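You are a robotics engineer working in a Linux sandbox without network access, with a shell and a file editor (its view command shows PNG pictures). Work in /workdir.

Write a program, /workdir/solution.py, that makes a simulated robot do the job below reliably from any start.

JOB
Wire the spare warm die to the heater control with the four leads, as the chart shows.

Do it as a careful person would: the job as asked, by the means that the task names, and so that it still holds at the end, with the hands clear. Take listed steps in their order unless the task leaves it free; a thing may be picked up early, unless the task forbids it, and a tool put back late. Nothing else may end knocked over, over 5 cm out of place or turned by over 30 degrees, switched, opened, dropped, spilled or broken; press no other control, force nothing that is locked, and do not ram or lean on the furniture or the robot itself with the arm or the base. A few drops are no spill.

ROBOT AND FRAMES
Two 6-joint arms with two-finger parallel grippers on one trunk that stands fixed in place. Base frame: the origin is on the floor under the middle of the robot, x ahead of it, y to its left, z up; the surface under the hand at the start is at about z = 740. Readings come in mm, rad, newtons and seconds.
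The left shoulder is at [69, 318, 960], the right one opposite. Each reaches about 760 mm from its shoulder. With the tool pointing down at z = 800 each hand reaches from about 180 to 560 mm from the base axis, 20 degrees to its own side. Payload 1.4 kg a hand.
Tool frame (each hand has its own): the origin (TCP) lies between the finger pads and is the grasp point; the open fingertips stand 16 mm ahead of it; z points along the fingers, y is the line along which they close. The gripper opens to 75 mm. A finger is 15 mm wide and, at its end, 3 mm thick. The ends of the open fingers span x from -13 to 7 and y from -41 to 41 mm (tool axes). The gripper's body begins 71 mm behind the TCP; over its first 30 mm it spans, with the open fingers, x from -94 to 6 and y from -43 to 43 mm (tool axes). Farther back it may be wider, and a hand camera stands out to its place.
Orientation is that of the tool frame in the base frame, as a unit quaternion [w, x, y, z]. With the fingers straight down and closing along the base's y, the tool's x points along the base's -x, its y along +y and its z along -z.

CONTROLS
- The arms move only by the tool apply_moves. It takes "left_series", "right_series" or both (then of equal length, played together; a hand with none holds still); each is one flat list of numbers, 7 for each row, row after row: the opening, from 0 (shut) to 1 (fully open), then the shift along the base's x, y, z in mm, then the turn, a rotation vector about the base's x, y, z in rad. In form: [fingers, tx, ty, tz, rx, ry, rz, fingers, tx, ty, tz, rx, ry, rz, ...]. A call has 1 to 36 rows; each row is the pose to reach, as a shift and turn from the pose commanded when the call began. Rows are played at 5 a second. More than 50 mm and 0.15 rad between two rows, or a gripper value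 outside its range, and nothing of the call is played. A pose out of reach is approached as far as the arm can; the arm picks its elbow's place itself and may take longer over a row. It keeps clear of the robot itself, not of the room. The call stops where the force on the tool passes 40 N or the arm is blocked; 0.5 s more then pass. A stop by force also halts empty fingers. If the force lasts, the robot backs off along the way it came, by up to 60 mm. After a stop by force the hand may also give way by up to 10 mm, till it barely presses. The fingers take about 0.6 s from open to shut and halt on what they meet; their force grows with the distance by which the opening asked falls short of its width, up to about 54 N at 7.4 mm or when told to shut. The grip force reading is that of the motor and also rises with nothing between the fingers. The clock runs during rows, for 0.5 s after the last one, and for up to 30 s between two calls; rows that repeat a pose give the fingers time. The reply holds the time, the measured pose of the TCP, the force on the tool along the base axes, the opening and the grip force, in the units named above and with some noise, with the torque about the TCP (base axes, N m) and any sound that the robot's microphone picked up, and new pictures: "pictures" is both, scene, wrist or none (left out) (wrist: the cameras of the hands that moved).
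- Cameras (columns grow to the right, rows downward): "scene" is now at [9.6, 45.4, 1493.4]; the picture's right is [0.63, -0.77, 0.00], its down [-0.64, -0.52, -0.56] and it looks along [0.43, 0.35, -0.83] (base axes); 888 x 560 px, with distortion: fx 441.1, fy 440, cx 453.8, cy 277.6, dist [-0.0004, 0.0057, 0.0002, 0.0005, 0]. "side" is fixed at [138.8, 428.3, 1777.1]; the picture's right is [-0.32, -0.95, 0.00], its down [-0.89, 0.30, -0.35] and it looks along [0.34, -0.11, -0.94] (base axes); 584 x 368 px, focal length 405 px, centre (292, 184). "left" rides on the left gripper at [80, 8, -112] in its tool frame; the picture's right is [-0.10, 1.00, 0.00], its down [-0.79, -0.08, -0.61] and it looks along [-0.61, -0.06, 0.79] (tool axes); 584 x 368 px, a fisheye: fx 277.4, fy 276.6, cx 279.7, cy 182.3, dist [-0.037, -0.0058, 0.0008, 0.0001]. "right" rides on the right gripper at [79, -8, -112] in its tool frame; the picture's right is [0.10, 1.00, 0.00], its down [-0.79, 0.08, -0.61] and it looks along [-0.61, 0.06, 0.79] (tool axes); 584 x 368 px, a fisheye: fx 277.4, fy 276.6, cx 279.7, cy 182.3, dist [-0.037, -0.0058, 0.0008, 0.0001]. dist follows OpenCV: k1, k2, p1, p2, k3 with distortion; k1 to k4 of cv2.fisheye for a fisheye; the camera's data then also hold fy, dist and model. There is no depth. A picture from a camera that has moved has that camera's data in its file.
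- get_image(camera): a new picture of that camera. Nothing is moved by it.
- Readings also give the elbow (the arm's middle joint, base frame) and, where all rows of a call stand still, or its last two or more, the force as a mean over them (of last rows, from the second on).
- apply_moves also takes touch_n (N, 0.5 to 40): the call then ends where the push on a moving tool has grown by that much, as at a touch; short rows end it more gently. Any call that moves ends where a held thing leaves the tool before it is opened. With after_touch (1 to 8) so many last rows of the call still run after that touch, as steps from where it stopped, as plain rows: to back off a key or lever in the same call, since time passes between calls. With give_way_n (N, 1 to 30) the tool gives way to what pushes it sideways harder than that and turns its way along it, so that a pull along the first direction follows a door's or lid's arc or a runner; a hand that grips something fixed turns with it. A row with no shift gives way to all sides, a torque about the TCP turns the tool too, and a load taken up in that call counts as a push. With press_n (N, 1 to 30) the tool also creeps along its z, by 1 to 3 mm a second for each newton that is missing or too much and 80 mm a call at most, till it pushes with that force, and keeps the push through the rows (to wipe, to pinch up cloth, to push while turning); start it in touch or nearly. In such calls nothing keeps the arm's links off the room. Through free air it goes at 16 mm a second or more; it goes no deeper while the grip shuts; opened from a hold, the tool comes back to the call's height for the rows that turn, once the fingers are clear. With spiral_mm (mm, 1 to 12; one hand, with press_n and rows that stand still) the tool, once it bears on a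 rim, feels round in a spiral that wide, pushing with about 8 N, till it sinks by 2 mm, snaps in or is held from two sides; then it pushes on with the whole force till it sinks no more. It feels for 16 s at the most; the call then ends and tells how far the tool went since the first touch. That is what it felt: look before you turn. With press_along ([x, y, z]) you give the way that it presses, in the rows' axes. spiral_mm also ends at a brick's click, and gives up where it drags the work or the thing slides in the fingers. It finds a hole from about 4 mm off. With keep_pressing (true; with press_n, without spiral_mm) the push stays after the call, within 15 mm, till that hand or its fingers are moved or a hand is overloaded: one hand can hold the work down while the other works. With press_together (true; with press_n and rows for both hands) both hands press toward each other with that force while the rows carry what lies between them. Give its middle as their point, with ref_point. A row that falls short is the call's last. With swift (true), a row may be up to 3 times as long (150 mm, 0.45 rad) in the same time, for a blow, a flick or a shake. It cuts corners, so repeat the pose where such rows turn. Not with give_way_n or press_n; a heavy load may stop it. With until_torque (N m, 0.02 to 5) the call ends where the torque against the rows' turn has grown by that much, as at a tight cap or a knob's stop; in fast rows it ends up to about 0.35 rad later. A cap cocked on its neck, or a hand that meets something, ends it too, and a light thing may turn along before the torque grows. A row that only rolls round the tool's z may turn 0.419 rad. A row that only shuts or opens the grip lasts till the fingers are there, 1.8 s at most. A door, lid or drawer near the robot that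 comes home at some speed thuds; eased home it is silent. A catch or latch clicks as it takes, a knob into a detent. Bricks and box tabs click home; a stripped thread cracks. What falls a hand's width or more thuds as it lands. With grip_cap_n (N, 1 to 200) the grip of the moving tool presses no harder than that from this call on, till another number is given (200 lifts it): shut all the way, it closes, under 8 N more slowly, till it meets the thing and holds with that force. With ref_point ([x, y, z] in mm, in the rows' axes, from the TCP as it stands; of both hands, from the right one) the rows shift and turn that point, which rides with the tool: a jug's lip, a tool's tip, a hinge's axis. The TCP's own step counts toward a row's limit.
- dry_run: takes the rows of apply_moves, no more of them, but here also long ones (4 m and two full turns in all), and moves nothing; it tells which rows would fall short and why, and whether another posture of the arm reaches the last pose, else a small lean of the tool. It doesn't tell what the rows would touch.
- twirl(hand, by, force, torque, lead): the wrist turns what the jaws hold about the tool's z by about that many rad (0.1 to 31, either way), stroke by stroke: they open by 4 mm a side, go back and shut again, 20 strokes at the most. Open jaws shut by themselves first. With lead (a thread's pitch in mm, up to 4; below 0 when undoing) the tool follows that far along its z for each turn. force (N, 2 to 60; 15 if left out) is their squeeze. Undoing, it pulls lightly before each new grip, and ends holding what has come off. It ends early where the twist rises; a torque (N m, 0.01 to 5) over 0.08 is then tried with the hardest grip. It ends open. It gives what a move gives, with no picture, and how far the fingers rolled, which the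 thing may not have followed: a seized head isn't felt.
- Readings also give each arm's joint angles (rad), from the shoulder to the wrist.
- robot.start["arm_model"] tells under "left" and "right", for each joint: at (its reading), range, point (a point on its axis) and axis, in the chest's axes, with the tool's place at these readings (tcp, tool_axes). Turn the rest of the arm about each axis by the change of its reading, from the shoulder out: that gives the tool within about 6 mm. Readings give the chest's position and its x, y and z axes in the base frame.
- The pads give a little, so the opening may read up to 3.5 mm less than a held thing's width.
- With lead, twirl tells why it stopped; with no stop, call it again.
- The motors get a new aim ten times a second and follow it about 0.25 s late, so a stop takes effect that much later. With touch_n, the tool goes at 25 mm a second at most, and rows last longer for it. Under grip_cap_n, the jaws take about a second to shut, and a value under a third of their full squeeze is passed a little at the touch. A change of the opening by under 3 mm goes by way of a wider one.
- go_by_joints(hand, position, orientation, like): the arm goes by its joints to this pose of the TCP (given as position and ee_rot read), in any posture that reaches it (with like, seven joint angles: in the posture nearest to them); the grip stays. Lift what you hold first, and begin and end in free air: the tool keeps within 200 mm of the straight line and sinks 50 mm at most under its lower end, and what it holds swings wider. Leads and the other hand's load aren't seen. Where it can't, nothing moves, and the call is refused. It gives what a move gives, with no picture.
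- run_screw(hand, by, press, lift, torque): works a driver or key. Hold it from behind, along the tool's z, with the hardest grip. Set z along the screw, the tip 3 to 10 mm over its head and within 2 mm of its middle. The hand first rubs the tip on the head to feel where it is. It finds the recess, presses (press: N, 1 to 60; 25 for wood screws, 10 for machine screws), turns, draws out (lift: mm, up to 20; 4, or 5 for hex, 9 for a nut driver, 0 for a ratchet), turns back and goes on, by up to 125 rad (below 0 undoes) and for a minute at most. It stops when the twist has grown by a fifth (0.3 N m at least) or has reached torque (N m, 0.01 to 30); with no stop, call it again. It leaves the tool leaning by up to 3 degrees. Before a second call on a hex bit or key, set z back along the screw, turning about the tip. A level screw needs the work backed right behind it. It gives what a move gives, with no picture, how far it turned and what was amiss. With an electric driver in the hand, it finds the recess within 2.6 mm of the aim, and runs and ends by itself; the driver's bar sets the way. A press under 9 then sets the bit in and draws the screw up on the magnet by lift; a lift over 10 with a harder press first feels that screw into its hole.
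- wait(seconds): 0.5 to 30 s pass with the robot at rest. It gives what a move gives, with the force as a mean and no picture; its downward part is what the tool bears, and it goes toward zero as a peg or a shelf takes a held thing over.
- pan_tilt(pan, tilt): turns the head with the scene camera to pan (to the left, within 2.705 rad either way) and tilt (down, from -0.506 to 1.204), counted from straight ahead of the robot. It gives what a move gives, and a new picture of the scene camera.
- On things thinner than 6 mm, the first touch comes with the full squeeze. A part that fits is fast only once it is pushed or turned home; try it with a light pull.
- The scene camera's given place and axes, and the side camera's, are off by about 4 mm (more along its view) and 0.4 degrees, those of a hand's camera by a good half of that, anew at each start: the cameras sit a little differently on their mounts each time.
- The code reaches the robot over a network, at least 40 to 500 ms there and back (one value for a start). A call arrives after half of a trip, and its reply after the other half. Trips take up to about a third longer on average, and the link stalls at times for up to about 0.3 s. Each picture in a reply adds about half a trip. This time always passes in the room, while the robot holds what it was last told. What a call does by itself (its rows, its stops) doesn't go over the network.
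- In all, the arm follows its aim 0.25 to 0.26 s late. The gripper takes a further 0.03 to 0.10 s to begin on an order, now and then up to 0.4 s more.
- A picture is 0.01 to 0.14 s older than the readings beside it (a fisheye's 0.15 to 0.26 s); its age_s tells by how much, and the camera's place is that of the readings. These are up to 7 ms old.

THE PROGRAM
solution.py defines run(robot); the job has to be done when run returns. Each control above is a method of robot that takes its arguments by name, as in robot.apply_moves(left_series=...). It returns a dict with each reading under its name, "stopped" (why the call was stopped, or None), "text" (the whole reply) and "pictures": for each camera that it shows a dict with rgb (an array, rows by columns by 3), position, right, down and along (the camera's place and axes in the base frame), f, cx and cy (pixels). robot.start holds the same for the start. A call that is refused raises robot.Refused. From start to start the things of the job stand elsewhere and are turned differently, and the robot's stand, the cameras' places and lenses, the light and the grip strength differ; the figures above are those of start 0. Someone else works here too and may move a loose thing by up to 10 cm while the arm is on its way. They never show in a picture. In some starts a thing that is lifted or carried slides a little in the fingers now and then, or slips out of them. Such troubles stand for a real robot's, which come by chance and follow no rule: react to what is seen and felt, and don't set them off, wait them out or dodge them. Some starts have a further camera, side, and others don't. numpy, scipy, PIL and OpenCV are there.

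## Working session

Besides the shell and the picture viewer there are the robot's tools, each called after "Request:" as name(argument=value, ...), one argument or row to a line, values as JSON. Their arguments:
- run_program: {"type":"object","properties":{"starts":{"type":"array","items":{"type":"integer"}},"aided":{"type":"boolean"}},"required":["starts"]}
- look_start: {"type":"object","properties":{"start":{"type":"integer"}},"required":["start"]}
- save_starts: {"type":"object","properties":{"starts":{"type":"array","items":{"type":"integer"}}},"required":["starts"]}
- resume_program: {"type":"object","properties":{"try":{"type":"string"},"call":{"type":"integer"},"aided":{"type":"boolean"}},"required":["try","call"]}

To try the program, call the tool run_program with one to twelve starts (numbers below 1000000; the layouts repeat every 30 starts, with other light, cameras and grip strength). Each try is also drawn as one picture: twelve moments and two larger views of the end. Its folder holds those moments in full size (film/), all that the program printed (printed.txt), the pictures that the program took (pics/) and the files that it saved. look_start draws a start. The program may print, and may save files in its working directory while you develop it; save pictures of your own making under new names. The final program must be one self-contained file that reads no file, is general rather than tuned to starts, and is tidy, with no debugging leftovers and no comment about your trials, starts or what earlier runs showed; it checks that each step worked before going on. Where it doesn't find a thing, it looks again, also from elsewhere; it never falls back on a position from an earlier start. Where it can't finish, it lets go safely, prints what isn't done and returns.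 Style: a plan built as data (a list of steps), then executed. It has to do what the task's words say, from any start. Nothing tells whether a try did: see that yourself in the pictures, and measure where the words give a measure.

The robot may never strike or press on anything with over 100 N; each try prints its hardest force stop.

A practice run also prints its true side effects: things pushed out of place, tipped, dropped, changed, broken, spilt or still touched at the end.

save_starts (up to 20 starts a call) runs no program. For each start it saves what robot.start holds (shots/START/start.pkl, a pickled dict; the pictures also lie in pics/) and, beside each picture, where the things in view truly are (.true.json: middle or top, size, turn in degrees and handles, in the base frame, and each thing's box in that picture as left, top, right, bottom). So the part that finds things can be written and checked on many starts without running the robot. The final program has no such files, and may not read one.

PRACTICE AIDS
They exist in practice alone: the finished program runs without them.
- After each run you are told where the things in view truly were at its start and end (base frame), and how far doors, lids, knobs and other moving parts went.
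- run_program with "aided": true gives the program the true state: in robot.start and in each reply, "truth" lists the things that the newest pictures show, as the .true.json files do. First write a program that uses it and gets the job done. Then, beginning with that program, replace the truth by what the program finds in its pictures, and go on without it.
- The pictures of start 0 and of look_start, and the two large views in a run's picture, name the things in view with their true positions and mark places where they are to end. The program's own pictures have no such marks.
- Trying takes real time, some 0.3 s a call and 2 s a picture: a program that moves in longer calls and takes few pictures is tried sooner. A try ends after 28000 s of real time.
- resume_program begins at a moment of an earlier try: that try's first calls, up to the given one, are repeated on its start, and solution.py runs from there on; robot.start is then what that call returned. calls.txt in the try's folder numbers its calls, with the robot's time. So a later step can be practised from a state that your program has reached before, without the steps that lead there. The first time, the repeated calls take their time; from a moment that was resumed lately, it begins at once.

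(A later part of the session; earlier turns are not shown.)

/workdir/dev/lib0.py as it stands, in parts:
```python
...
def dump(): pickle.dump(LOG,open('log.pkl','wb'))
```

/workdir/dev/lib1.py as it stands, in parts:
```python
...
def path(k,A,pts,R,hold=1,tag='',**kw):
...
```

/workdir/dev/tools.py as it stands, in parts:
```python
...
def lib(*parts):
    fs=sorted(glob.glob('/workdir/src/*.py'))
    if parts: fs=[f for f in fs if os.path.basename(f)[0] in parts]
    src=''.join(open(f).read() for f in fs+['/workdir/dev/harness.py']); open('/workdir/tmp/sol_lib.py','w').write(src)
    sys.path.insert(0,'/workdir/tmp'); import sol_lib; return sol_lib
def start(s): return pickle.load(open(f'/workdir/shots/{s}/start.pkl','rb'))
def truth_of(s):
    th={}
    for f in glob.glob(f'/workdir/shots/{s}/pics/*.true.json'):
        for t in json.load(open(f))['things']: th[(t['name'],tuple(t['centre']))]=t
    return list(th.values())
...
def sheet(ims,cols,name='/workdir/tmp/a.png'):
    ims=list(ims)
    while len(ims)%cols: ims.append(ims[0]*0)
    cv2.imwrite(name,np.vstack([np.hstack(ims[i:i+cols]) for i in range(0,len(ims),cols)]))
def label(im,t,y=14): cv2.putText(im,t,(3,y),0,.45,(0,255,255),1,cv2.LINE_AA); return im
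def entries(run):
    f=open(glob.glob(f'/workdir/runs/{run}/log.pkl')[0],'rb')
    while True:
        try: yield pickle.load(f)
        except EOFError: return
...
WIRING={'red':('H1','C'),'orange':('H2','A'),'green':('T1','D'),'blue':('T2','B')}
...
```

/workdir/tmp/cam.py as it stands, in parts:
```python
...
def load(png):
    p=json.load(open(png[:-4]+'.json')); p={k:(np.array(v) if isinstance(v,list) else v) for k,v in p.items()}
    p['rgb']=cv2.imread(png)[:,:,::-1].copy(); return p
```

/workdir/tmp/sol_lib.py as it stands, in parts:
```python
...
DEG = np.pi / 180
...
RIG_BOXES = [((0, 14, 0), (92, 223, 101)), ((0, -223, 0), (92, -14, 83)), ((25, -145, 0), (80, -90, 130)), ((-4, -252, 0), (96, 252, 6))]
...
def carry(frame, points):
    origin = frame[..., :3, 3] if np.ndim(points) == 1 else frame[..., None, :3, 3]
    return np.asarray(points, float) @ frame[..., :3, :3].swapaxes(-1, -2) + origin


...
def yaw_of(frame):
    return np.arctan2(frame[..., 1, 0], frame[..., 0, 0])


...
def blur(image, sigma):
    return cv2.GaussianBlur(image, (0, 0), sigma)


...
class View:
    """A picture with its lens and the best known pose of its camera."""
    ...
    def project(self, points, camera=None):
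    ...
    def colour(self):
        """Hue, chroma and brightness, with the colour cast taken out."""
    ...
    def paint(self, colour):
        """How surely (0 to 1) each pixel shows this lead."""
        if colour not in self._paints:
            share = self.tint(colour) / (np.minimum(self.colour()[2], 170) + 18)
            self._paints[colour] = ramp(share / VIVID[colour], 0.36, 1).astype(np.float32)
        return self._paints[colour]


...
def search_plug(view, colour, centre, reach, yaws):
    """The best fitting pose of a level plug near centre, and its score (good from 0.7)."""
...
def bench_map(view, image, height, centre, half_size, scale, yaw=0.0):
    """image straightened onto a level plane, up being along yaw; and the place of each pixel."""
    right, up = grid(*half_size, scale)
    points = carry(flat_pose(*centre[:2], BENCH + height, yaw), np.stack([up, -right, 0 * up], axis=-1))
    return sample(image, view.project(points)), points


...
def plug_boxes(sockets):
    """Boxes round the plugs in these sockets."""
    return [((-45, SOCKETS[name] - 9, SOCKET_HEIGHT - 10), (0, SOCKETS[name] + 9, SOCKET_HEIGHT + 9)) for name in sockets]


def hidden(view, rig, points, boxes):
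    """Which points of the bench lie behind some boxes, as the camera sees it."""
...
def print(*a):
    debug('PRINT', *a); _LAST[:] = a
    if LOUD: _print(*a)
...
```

View /workdir/tmp/a.png

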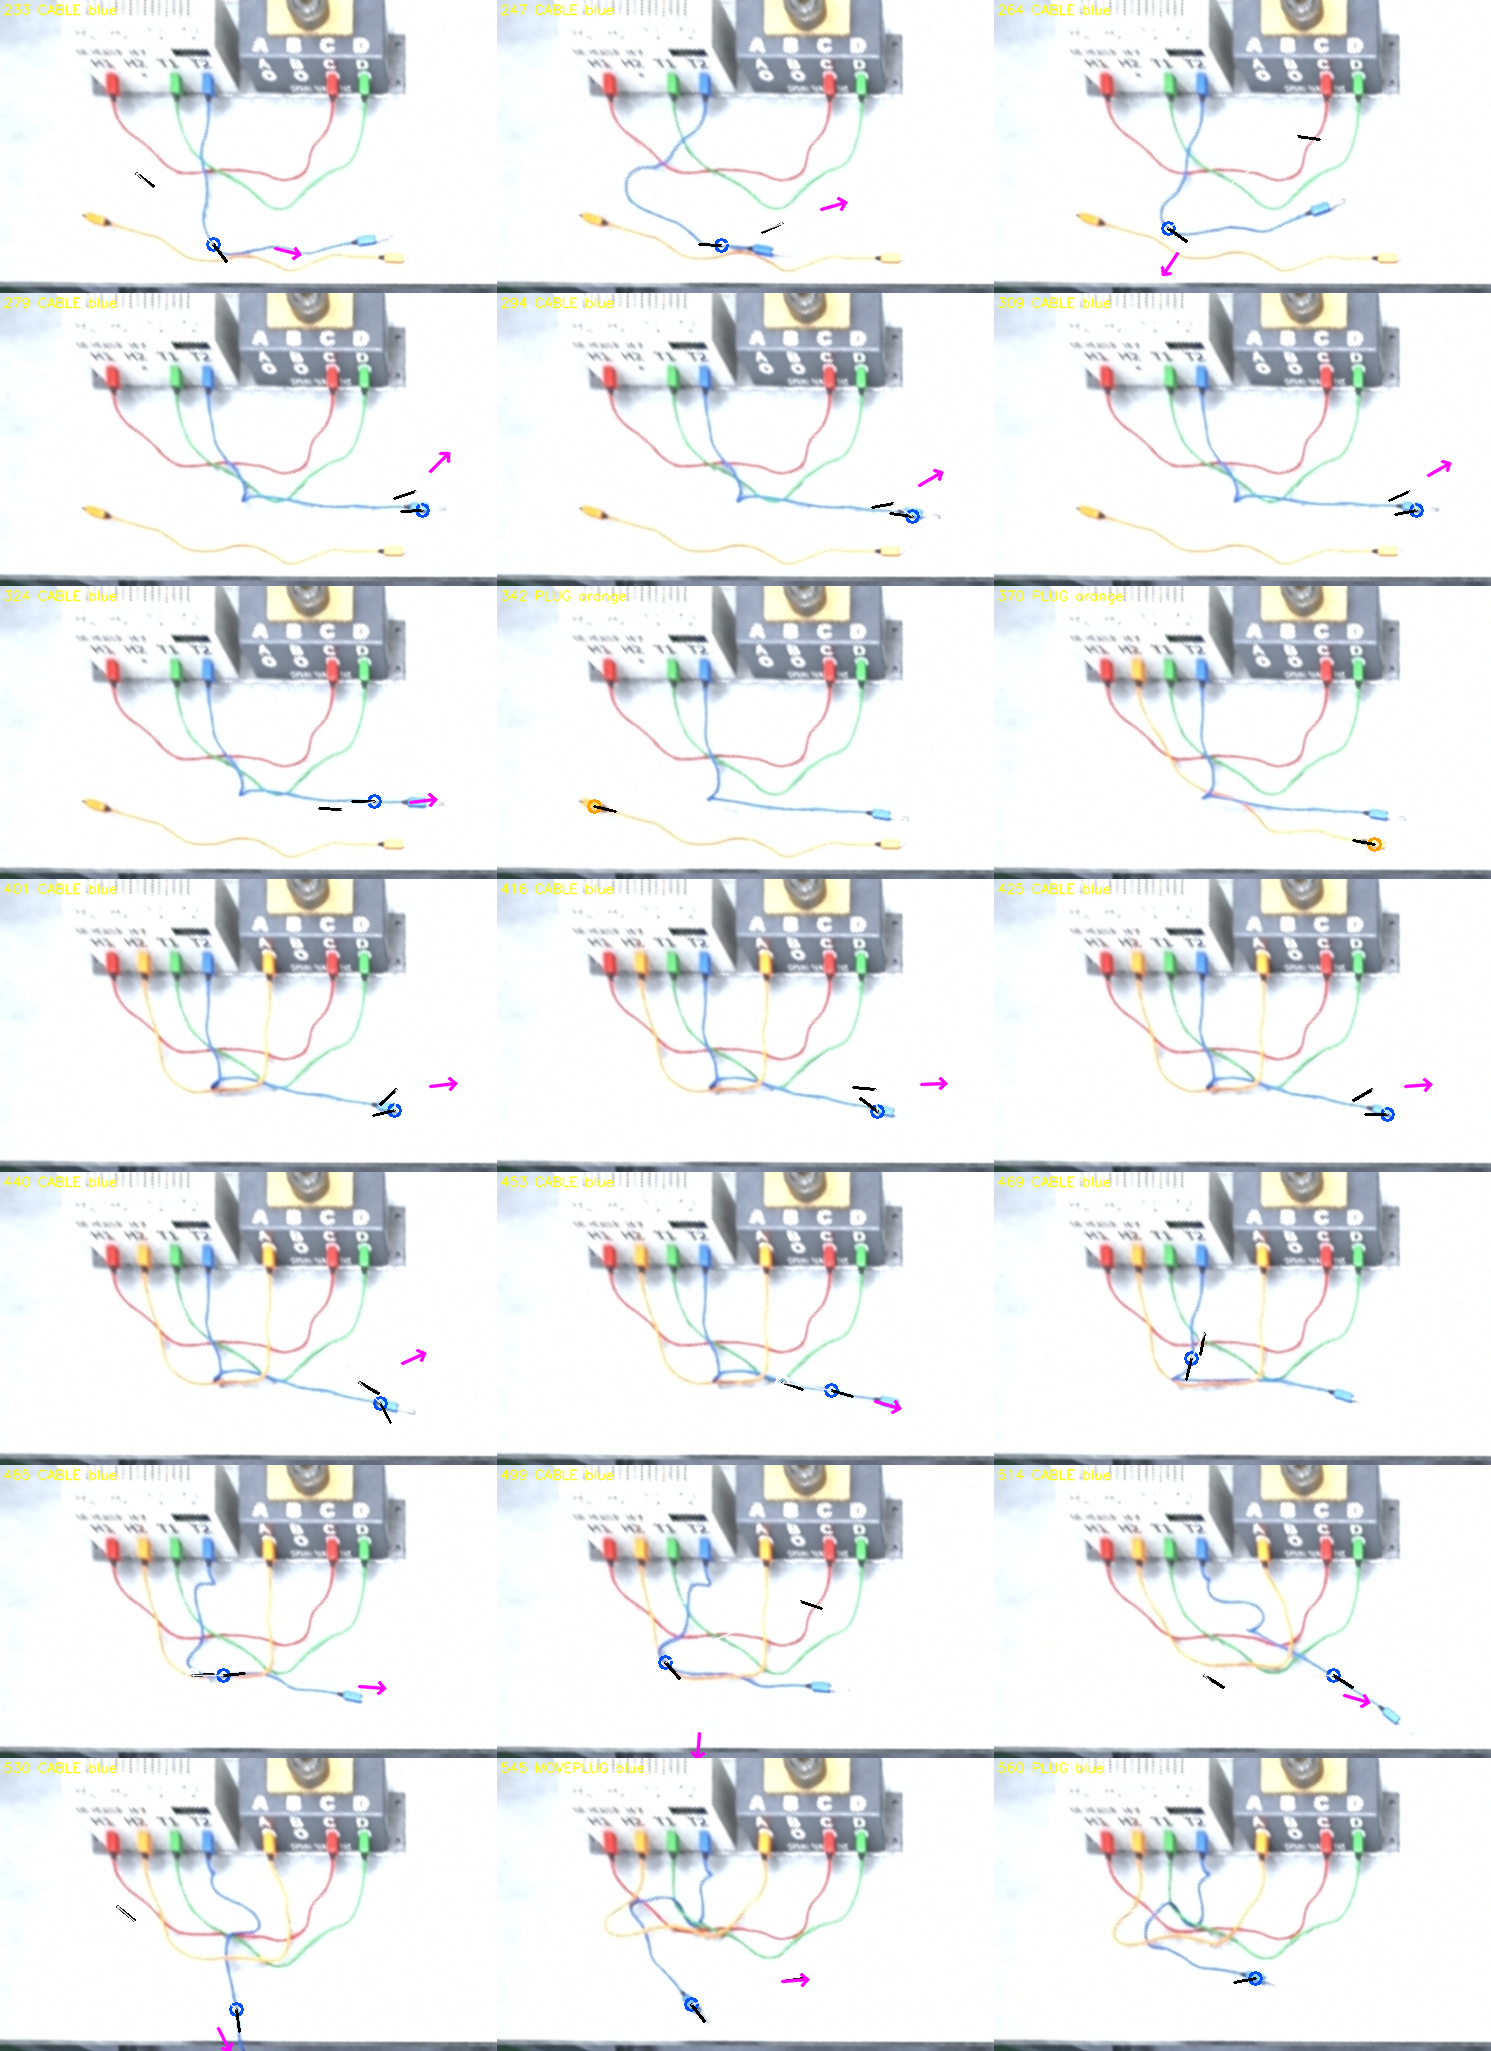

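```bash
cd /workdir; cat > tmp/u1.py <<'E'
import sys; sys.path.insert(0,'dev')
from tools import *
S=lib()
for n,tag,d in entries('026_start5'):
    if tag=='pan_tilt' and n in (279,342):
        v=S.View(d[1]['pictures']['scene']); tr=d[1]['truth']
        for t in tr:
            if t['name'] in('blue plug','orange plug') and t['centre'][2]<760:
                p=np.array(t['centre']); u,w=v.project(p).round().astype(int)
                hue,ch,br=v.colour(); c=t['name'].split()[0]
                print(n,t['name'],t['centre']); 
                if c=='blue' and n==342:
                  for r in range(w-6,w+6): print(' '.join('%3d,%3d,%3d'%tuple(v.rgb[r,x]) for x in range(u-14,u+2,2)),'|',' '.join('%4d'%hue[r,x] for x in range(u-14,u+2,2)),'|',' '.join('%.1f'%v.paint(c)[r,x] for x in range(u-14,u+2,2)))
                else: print([ (tuple(v.rgb[r,u]),round(hue[r,u]),round(v.paint(c)[r,u],1)) for r in range(w-4,w+3)])
    if n>342: break
E
python3 tmp/u1.py; ls runs; ls shots | wc -l
```

```text
279 orange plug [337.0, 569.0, 747.0]
[((255, 255, 246), 60, 0.0), ((255, 255, 233), 60, 0.1), ((255, 244, 197), 60, 0.8), ((245, 224, 154), 54, 1.0), ((255, 232, 150), 55, 1.0), ((255, 227, 152), 50, 1.0), ((203, 160, 109), 34, 1.0)]
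279 orange plug [278.0, 98.0, 747.0]
[((255, 255, 250), 60, 0.0), ((255, 255, 241), 60, 0.0), ((252, 253, 221), 60, 0.2), ((249, 249, 202), 60, 0.6), ((255, 255, 204), 60, 0.6), ((255, 255, 207), 60, 0.6), ((255, 254, 205), 60, 0.6)]
279 blue plug [347.0, 47.0, 747.0]
[((245, 255, 255), 60, 0.0), ((196, 234, 249), 175, 0.0), ((155, 214, 237), -174, 0.0), ((153, 222, 251), -171, 0.5), ((150, 221, 252), -171, 0.9), ((157, 220, 250), -171, 0.6), ((178, 228, 255), -170, 0.6)]
342 orange plug [337.0, 569.0, 747.0]
[((255, 255, 245), 60, 0.0), ((255, 255, 232), 60, 0.1), ((255, 244, 198), 60, 0.8), ((244, 224, 154), 54, 1.0), ((255, 230, 147), 55, 1.0), ((255, 224, 149), 49, 1.0), ((201, 160, 108), 34, 1.0)]
342 orange plug [278.0, 98.0, 747.0]
[((255, 255, 249), 60, 0.0), ((255, 255, 240), 60, 0.0), ((253, 253, 219), 60, 0.2), ((251, 252, 204), 60, 0.6), ((253, 255, 203), 60, 0.6), ((255, 255, 206), 60, 0.6), ((255, 255, 207), 60, 0.6)]
342 blue plug [323.0, 103.0, 747.0]
255,255,255 193,200,216 112,150,196 157,224,255 162,227,246 209,248,255 250,255,255 254,255,255 |   59 -158 -151 -169 -177  174   59   59 | 0.0 0.0 1.0 1.0 0.0 0.0 0.0 0.0
255,255,255 255,255,255 145,189,235 168,239,255 162,236,255 167,225,242 243,255,255 251,255,255 |   59   59 -156 -179 -178 -179   59   59 | 0.0 0.0 1.0 0.0 0.0 0.0 0.0 0.0
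255,255,255 252,255,255 137,180,225 174,244,255 161,237,255 162,232,251 177,222,236 245,255,255 |   59   60 -156 -179 -179 -178  175   59 | 0.0 0.0 1.0 0.0 0.0 0.0 0.0 0.0
254,254,254 251,255,255 127,162,206 149,212,255 167,241,255 161,235,253 160,222,240 229,255,255 |   59   59 -152 -163  179 -179 -178  165 | 0.0 0.0 0.9 1.0 0.0 0.0 0.0 0.0
255,255,255 253,255,255 189,212,248 107,158,215 172,240,255 167,240,255 163,233,252 176,227,241 |   60   59 -150 -152 -176  179 -178  175 | 0.0 0.0 0.3 1.0 0.0 0.0 0.0 0.0
255,255,254 254,254,255 253,255,255 126,162,215 132,191,241 183,253,255 163,236,254 165,230,248 |   59   59   59 -148 -159  179 -179 -178 | 0.0 0.0 0.0 1.0 1.0 0.0 0.0 0.0
254,254,254 254,254,255 252,255,255 217,238,255  99,143,202 170,234,255 164,239,255 165,236,255 |   59   59   59 -167 -149 -173  179 -177 | 0.0 0.0 0.0 0.0 1.0 0.0 0.0 0.0
253,254,252 255,254,255 255,255,255 250,255,255 144,173,222 118,172,227 171,242,255 162,230,253 |   59   59   59   59 -147 -155 -178 -175 | 0.0 0.0 0.0 0.0 0.8 1.0 0.0 0.0
254,255,254 255,255,255 255,255,255 251,255,255 236,251,255 105,145,202 151,212,255 171,227,255 |   59   60   59   59  145 -148 -162 -172 | 0.0 0.0 0.0 0.0 0.0 1.0 1.0 0.0
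255,255,254 255,255,255 255,255,255 254,255,255 252,255,255 174,199,244 105,151,213 167,207,243 |   59   59   59   60   59 -146 -149 -160 | 0.0 0.0 0.0 0.0 0.0 0.5 1.0 0.8
255,255,255 255,255,255 255,255,255 254,255,254 254,255,255 252,255,255 117,147,201 130,156,194 |   60   59   59   59   59   59 -144 -150 | 0.0 0.0 0.0 0.0 0.0 0.0 1.0 0.5
255,254,255 255,255,253 255,255,255 254,255,253 254,255,255 252,255,255 214,230,255 185,200,228 |   59   59   59   59   59   59 -151 -147 | 0.0 0.0 0.0 0.0 0.0 0.0 0.0 0.0
002_start1
004_start2
005_start13
006_start13
007_start13
008_start13
009_start13
010_start13
012_start15
012_start29
012_start5
013_start13
014_start13
015_start13
016_start13
017_start13
018_start13
018_start2
019_start13
019_start15
019_start19
019_start2
020_start15
021_start15
021_start19
022_start19
023_start15
023_start19
024_start0
024_start1
024_start15
024_start19
025_start15
026_start15
026_start3
026_start4
026_start5
50
```

Request:
save_starts(
  starts=[50,51,52,53,54,55,56,57,58,59,60,61,62,63,64,65,66,67,68,69],
)

```text
shots/50: start.pkl, pics/000_scene.true.json, pics/000_right.true.json, pics/000_left.true.json, pics/000_side.true.json
shots/51: start.pkl, pics/000_scene.true.json, pics/000_right.true.json, pics/000_left.true.json, pics/000_side.true.json
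shots/52: start.pkl, pics/000_scene.true.json, pics/000_right.true.json, pics/000_left.true.json, pics/000_side.true.json
shots/53: start.pkl, pics/000_scene.true.json, pics/000_right.true.json, pics/000_left.true.json, pics/000_side.true.json
shots/54: start.pkl, pics/000_scene.true.json, pics/000_right.true.json, pics/000_left.true.json, pics/000_side.true.json
shots/55: start.pkl, pics/000_scene.true.json, pics/000_right.true.json, pics/000_left.true.json, pics/000_side.true.json
shots/56: start.pkl, pics/000_scene.true.json, pics/000_right.true.json, pics/000_left.true.json, pics/000_side.true.json
shots/57: start.pkl, pics/000_scene.true.json, pics/000_right.true.json, pics/000_left.true.json, pics/000_side.true.json
shots/58: start.pkl, pics/000_scene.true.json, pics/000_right.true.json, pics/000_left.true.json, pics/000_side.true.json
shots/59: start.pkl, pics/000_scene.true.json, pics/000_right.true.json, pics/000_left.true.json, pics/000_side.true.json
shots/60: start.pkl, pics/000_scene.true.json, pics/000_right.true.json, pics/000_left.true.json, pics/000_side.true.json
shots/61: start.pkl, pics/000_scene.true.json, pics/000_right.true.json, pics/000_left.true.json, pics/000_side.true.json
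shots/62: start.pkl, pics/000_scene.true.json, pics/000_right.true.json, pics/000_left.true.json, pics/000_side.true.json
shots/63: start.pkl, pics/000_scene.true.json, pics/000_right.true.json, pics/000_left.true.json, pics/000_side.true.json
shots/64: start.pkl, pics/000_scene.true.json, pics/000_right.true.json, pics/000_left.true.json, pics/000_side.true.json
shots/65: start.pkl, pics/000_scene.true.json, pics/000_right.true.json, pics/000_left.true.json, pics/000_side.true.json
shots/66: start.pkl, pics/000_scene.true.json, pics/000_right.true.json, pics/000_left.true.json, pics/000_side.true.json
shots/67: start.pkl, pics/000_scene.true.json, pics/000_right.true.json, pics/000_left.true.json, pics/000_side.true.json
shots/68: start.pkl, pics/000_scene.true.json, pics/000_right.true.json, pics/000_left.true.json, pics/000_side.true.json
shots/69: start.pkl, pics/000_scene.true.json, pics/000_right.true.json, pics/000_left.true.json, pics/000_side.true.json
```

Request:
save_starts(
  starts=[70,71,72,73,74,75,76,77,78,79,80,81,82,83,84,85,86,87,88,89],
)

```text
shots/70: start.pkl, pics/000_scene.true.json, pics/000_right.true.json, pics/000_left.true.json, pics/000_side.true.json
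shots/71: start.pkl, pics/000_scene.true.json, pics/000_right.true.json, pics/000_left.true.json, pics/000_side.true.json
shots/72: start.pkl, pics/000_scene.true.json, pics/000_right.true.json, pics/000_left.true.json, pics/000_side.true.json
shots/73: start.pkl, pics/000_scene.true.json, pics/000_right.true.json, pics/000_left.true.json, pics/000_side.true.json
shots/74: start.pkl, pics/000_scene.true.json, pics/000_right.true.json, pics/000_left.true.json, pics/000_side.true.json
shots/75: start.pkl, pics/000_scene.true.json, pics/000_right.true.json, pics/000_left.true.json, pics/000_side.true.json
shots/76: start.pkl, pics/000_scene.true.json, pics/000_right.true.json, pics/000_left.true.json, pics/000_side.true.json
shots/77: start.pkl, pics/000_scene.true.json, pics/000_right.true.json, pics/000_left.true.json, pics/000_side.true.json
shots/78: start.pkl, pics/000_scene.true.json, pics/000_right.true.json, pics/000_left.true.json, pics/000_side.true.json
shots/79: start.pkl, pics/000_scene.true.json, pics/000_right.true.json, pics/000_left.true.json, pics/000_side.true.json
shots/80: start.pkl, pics/000_scene.true.json, pics/000_right.true.json, pics/000_left.true.json, pics/000_side.true.json
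shots/81: start.pkl, pics/000_scene.true.json, pics/000_right.true.json, pics/000_left.true.json, pics/000_side.true.json
shots/82: start.pkl, pics/000_scene.true.json, pics/000_right.true.json, pics/000_left.true.json, pics/000_side.true.json
shots/83: start.pkl, pics/000_scene.true.json, pics/000_right.true.json, pics/000_left.true.json, pics/000_side.true.json
shots/84: start.pkl, pics/000_scene.true.json, pics/000_right.true.json, pics/000_left.true.json, pics/000_side.true.json
shots/85: start.pkl, pics/000_scene.true.json, pics/000_right.true.json, pics/000_left.true.json, pics/000_side.true.json
shots/86: start.pkl, pics/000_scene.true.json, pics/000_right.true.json, pics/000_left.true.json, pics/000_side.true.json
shots/87: start.pkl, pics/000_scene.true.json, pics/000_right.true.json, pics/000_left.true.json, pics/000_side.true.json
shots/88: start.pkl, pics/000_scene.true.json, pics/000_right.true.json, pics/000_left.true.json, pics/000_side.true.json
shots/89: start.pkl, pics/000_scene.true.json, pics/000_right.true.json, pics/000_left.true.json, pics/000_side.true.json
```

```bash
cd /workdir; cat > tmp/u2.py <<'E'
import sys; sys.path.insert(0,'dev')
from tools import *
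S=lib()
rows=[]; ims=[]
for s in range(90):
    st=start(s); v=S.View(st['pictures']['scene']); l=S.View(st['pictures']['left'])
    th=truth_of(s); c=np.mean([t['centre'] for t in th if t['name'].endswith('lead')],axis=0)
    u,w=v.project(c); im=cv2.getRectSubPix(v.rgb,(300,160),(float(u),float(w)))
    rows.append((np.percentile(im.mean(axis=2),70),s,cv2.resize(im[:,:,::-1],None,fx=1.25,fy=1.25,interpolation=cv2.INTER_CUBIC),np.percentile(l.grey,80)))
rows.sort(key=lambda r:r[0])
print([(r[1],int(r[0]),int(r[3])) for r in rows])
sheet([label(r[2].copy(),str(r[1])) for r in rows[:8]+rows[-12:]],4)
E
python3 tmp/u2.py
```

```text
[(32, 117, 141), (47, 120, 158), (80, 120, 213), (21, 121, 138), (42, 124, 176), (72, 127, 174), (37, 128, 166), (30, 130, 167), (87, 131, 135), (65, 132, 169), (10, 133, 158), (78, 136, 161), (74, 136, 180), (83, 138, 194), (44, 139, 164), (4, 139, 172), (12, 139, 196), (19, 140, 145), (27, 141, 184), (76, 141, 146), (34, 142, 181), (6, 142, 156), (66, 143, 156), (50, 143, 171), (20, 144, 212), (1, 144, 194), (35, 144, 163), (18, 145, 167), (38, 145, 183), (11, 146, 165), (15, 147, 156), (61, 147, 172), (82, 147, 152), (60, 147, 178), (70, 147, 163), (71, 148, 165), (17, 149, 192), (62, 150, 180), (63, 150, 175), (14, 150, 180), (13, 151, 154), (31, 152, 163), (26, 153, 192), (69, 153, 150), (64, 154, 213), (16, 154, 186), (52, 154, 194), (7, 154, 172), (25, 154, 169), (0, 155, 160), (68, 155, 189), (56, 155, 184), (8, 156, 201), (53, 156, 178), (77, 156, 178), (51, 159, 186), (22, 159, 176), (3, 159, 175), (46, 160, 172), (79, 160, 139), (85, 160, 181), (41, 161, 198), (24, 162, 160), (43, 163, 209), (28, 163, 188), (58, 163, 195), (9, 164, 183), (23, 164, 198), (39, 166, 235), (75, 167, 162), (81, 167, 176), (49, 167, 192), (73, 167, 193),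 (40, 168, 194), (33, 168, 245), (86, 169, 173), (29, 170, 189), (2, 171, 160), (55, 174, 177), (59, 179, 201), (84, 179, 191), (45, 184, 198), (54, 192, 168), (48, 194, 251), (36, 195, 208), (57, 207, 242), (88, 211, 199), (67, 232, 201), (89, 246, 215), (5, 254, 189)]
```

View /workdir/tmp/a.png

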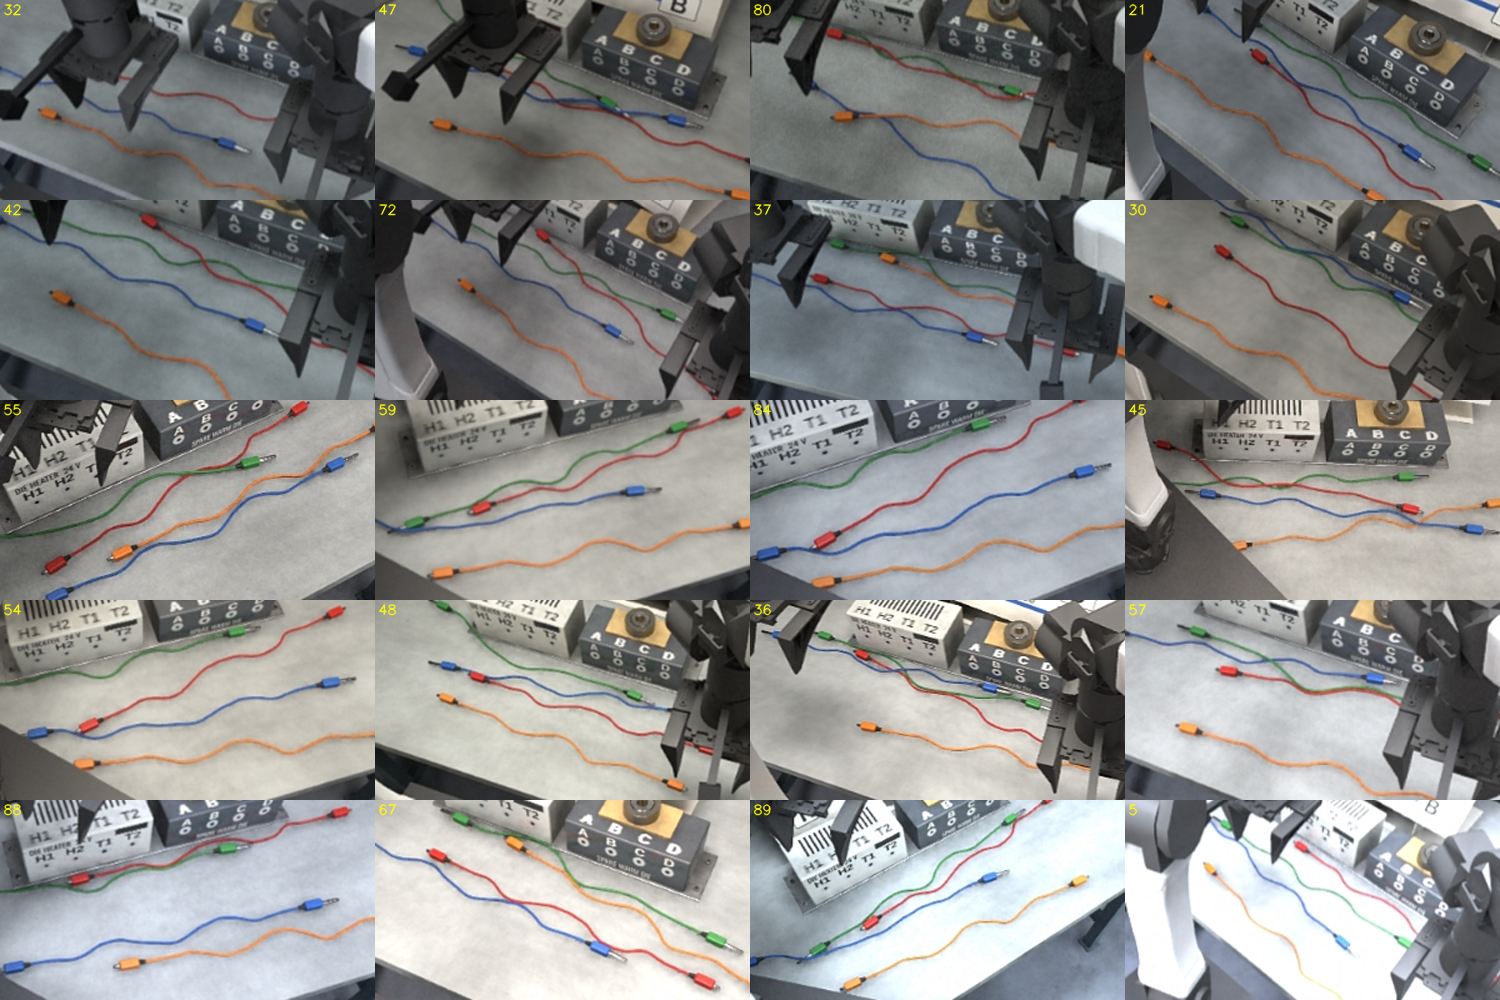

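```bash
cd /workdir; cat > tmp/u3.py <<'E'
import sys; sys.path.insert(0,'dev')
from tools import *
out=[]
for run in sorted(os.listdir('runs')):
    if run[:3]<'019' or run[:3]=='025' or not os.path.exists(f'runs/{run}/log.pkl'): continue
    for n,tag,d in entries(run):
        if tag=='pan_tilt': last=d[1]
        if tag=='survey' and last.get('truth') and len(d)==5:
            out.append((run,n,last['pictures']['scene'],last['truth'],d[0],d[2]))
pickle.dump(out,open('tmp/surveys.pkl','wb')); print(len(out))
E
python3 tmp/u3.py; nproc; cat > tmp/u4.py <<'E'
import sys; sys.path.insert(0,'dev')
from tools import *
from multiprocessing import Pool
S=lib(); DEG=S.DEG
D=pickle.load(open('tmp/surveys.pkl','rb'))
def work(i):
    run,n,pic,truth,rig,seated=D[i]; v=S.View(pic); res=[]
    area=S.carry(rig,(-40,0,0)),(585,265),.5,S.yaw_of(rig); _,points=S.bench_map(v,v.grey,4,*area)
    seen=~S.hidden(v,rig,points,S.RIG_BOXES[:3]+[S.CHART_BOX])
    for c in S.PIN:
        so=[k for k in WIRING[c] if k in seated]
        if len(so)==2: continue
        paint=S.bench_map(v,v.paint(c),4,*area)[0]*seen*~S.hidden(v,rig,points,S.plug_boxes(so))
        thick=S.blur(paint,2.5); tops=np.argwhere((thick>0.4)&(thick==cv2.dilate(thick,np.ones((15,15)))))
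        T=[np.array(t['centre']) for t in truth if t['name']==c+' plug' and 735<t['centre'][2]<765]
        got=[0]*len(T)
        for r,k in tops[:14]:
            p,sc=S.search_plug(v,c,np.r_[points[r,k,:2],747],7.5,np.arange(0,360,15)*DEG)
            dist=[np.linalg.norm(t[:2]-p[:2,3]) for t in T]
            if dist and min(dist)<40: j=int(np.argmin(dist)); got[j]=max(got[j],sc)
            else: res.append((run,n,c,False,sc,p[:3,3],i,thick[r,k]))
        for t,g in zip(T,got): res.append((run,n,c,True,g,t,i,0))
    return res
with Pool(4) as p: R=sum(p.map(work,range(len(D))),[])
pickle.dump(R,open('tmp/scores.pkl','wb'))
b=[0,.01,.5,.6,.7,.8,.9,1,1.1,2]
print(b); print('true',np.histogram([r[4] for r in R if r[3]],b)[0]); print('false',np.histogram([r[4] for r in R if not r[3]],b)[0])
ims=[]
for r in [r for r in R if (r[3] and .3<r[4]<.9)][::2][:40]+[r for r in R if not r[3] and r[4]>.65][:30]:
    v=S.View(D[r[6]][2]); u,w=v.project(r[5]); im=cv2.resize(cv2.getRectSubPix(v.rgb,(50,50),(float(u),float(w)))[:,:,::-1],None,fx=3,fy=3,interpolation=cv2.INTER_CUBIC)
    ims.append(label(label(im,f'{r[0][1:3]}_{r[0][9:]} {r[1]} {r[2][0]}'),f'{r[3]} {r[4]:.2f}',145))
sheet(ims,10)
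E
python3 tmp/u4.py
```

```text
918
2
[0, 0.01, 0.5, 0.6, 0.7, 0.8, 0.9, 1, 1.1, 2]
true [ 111    0    3   38   16   22   32  174 2816]
false [   0   77 4280 9658  871   67    1    3   13]
```

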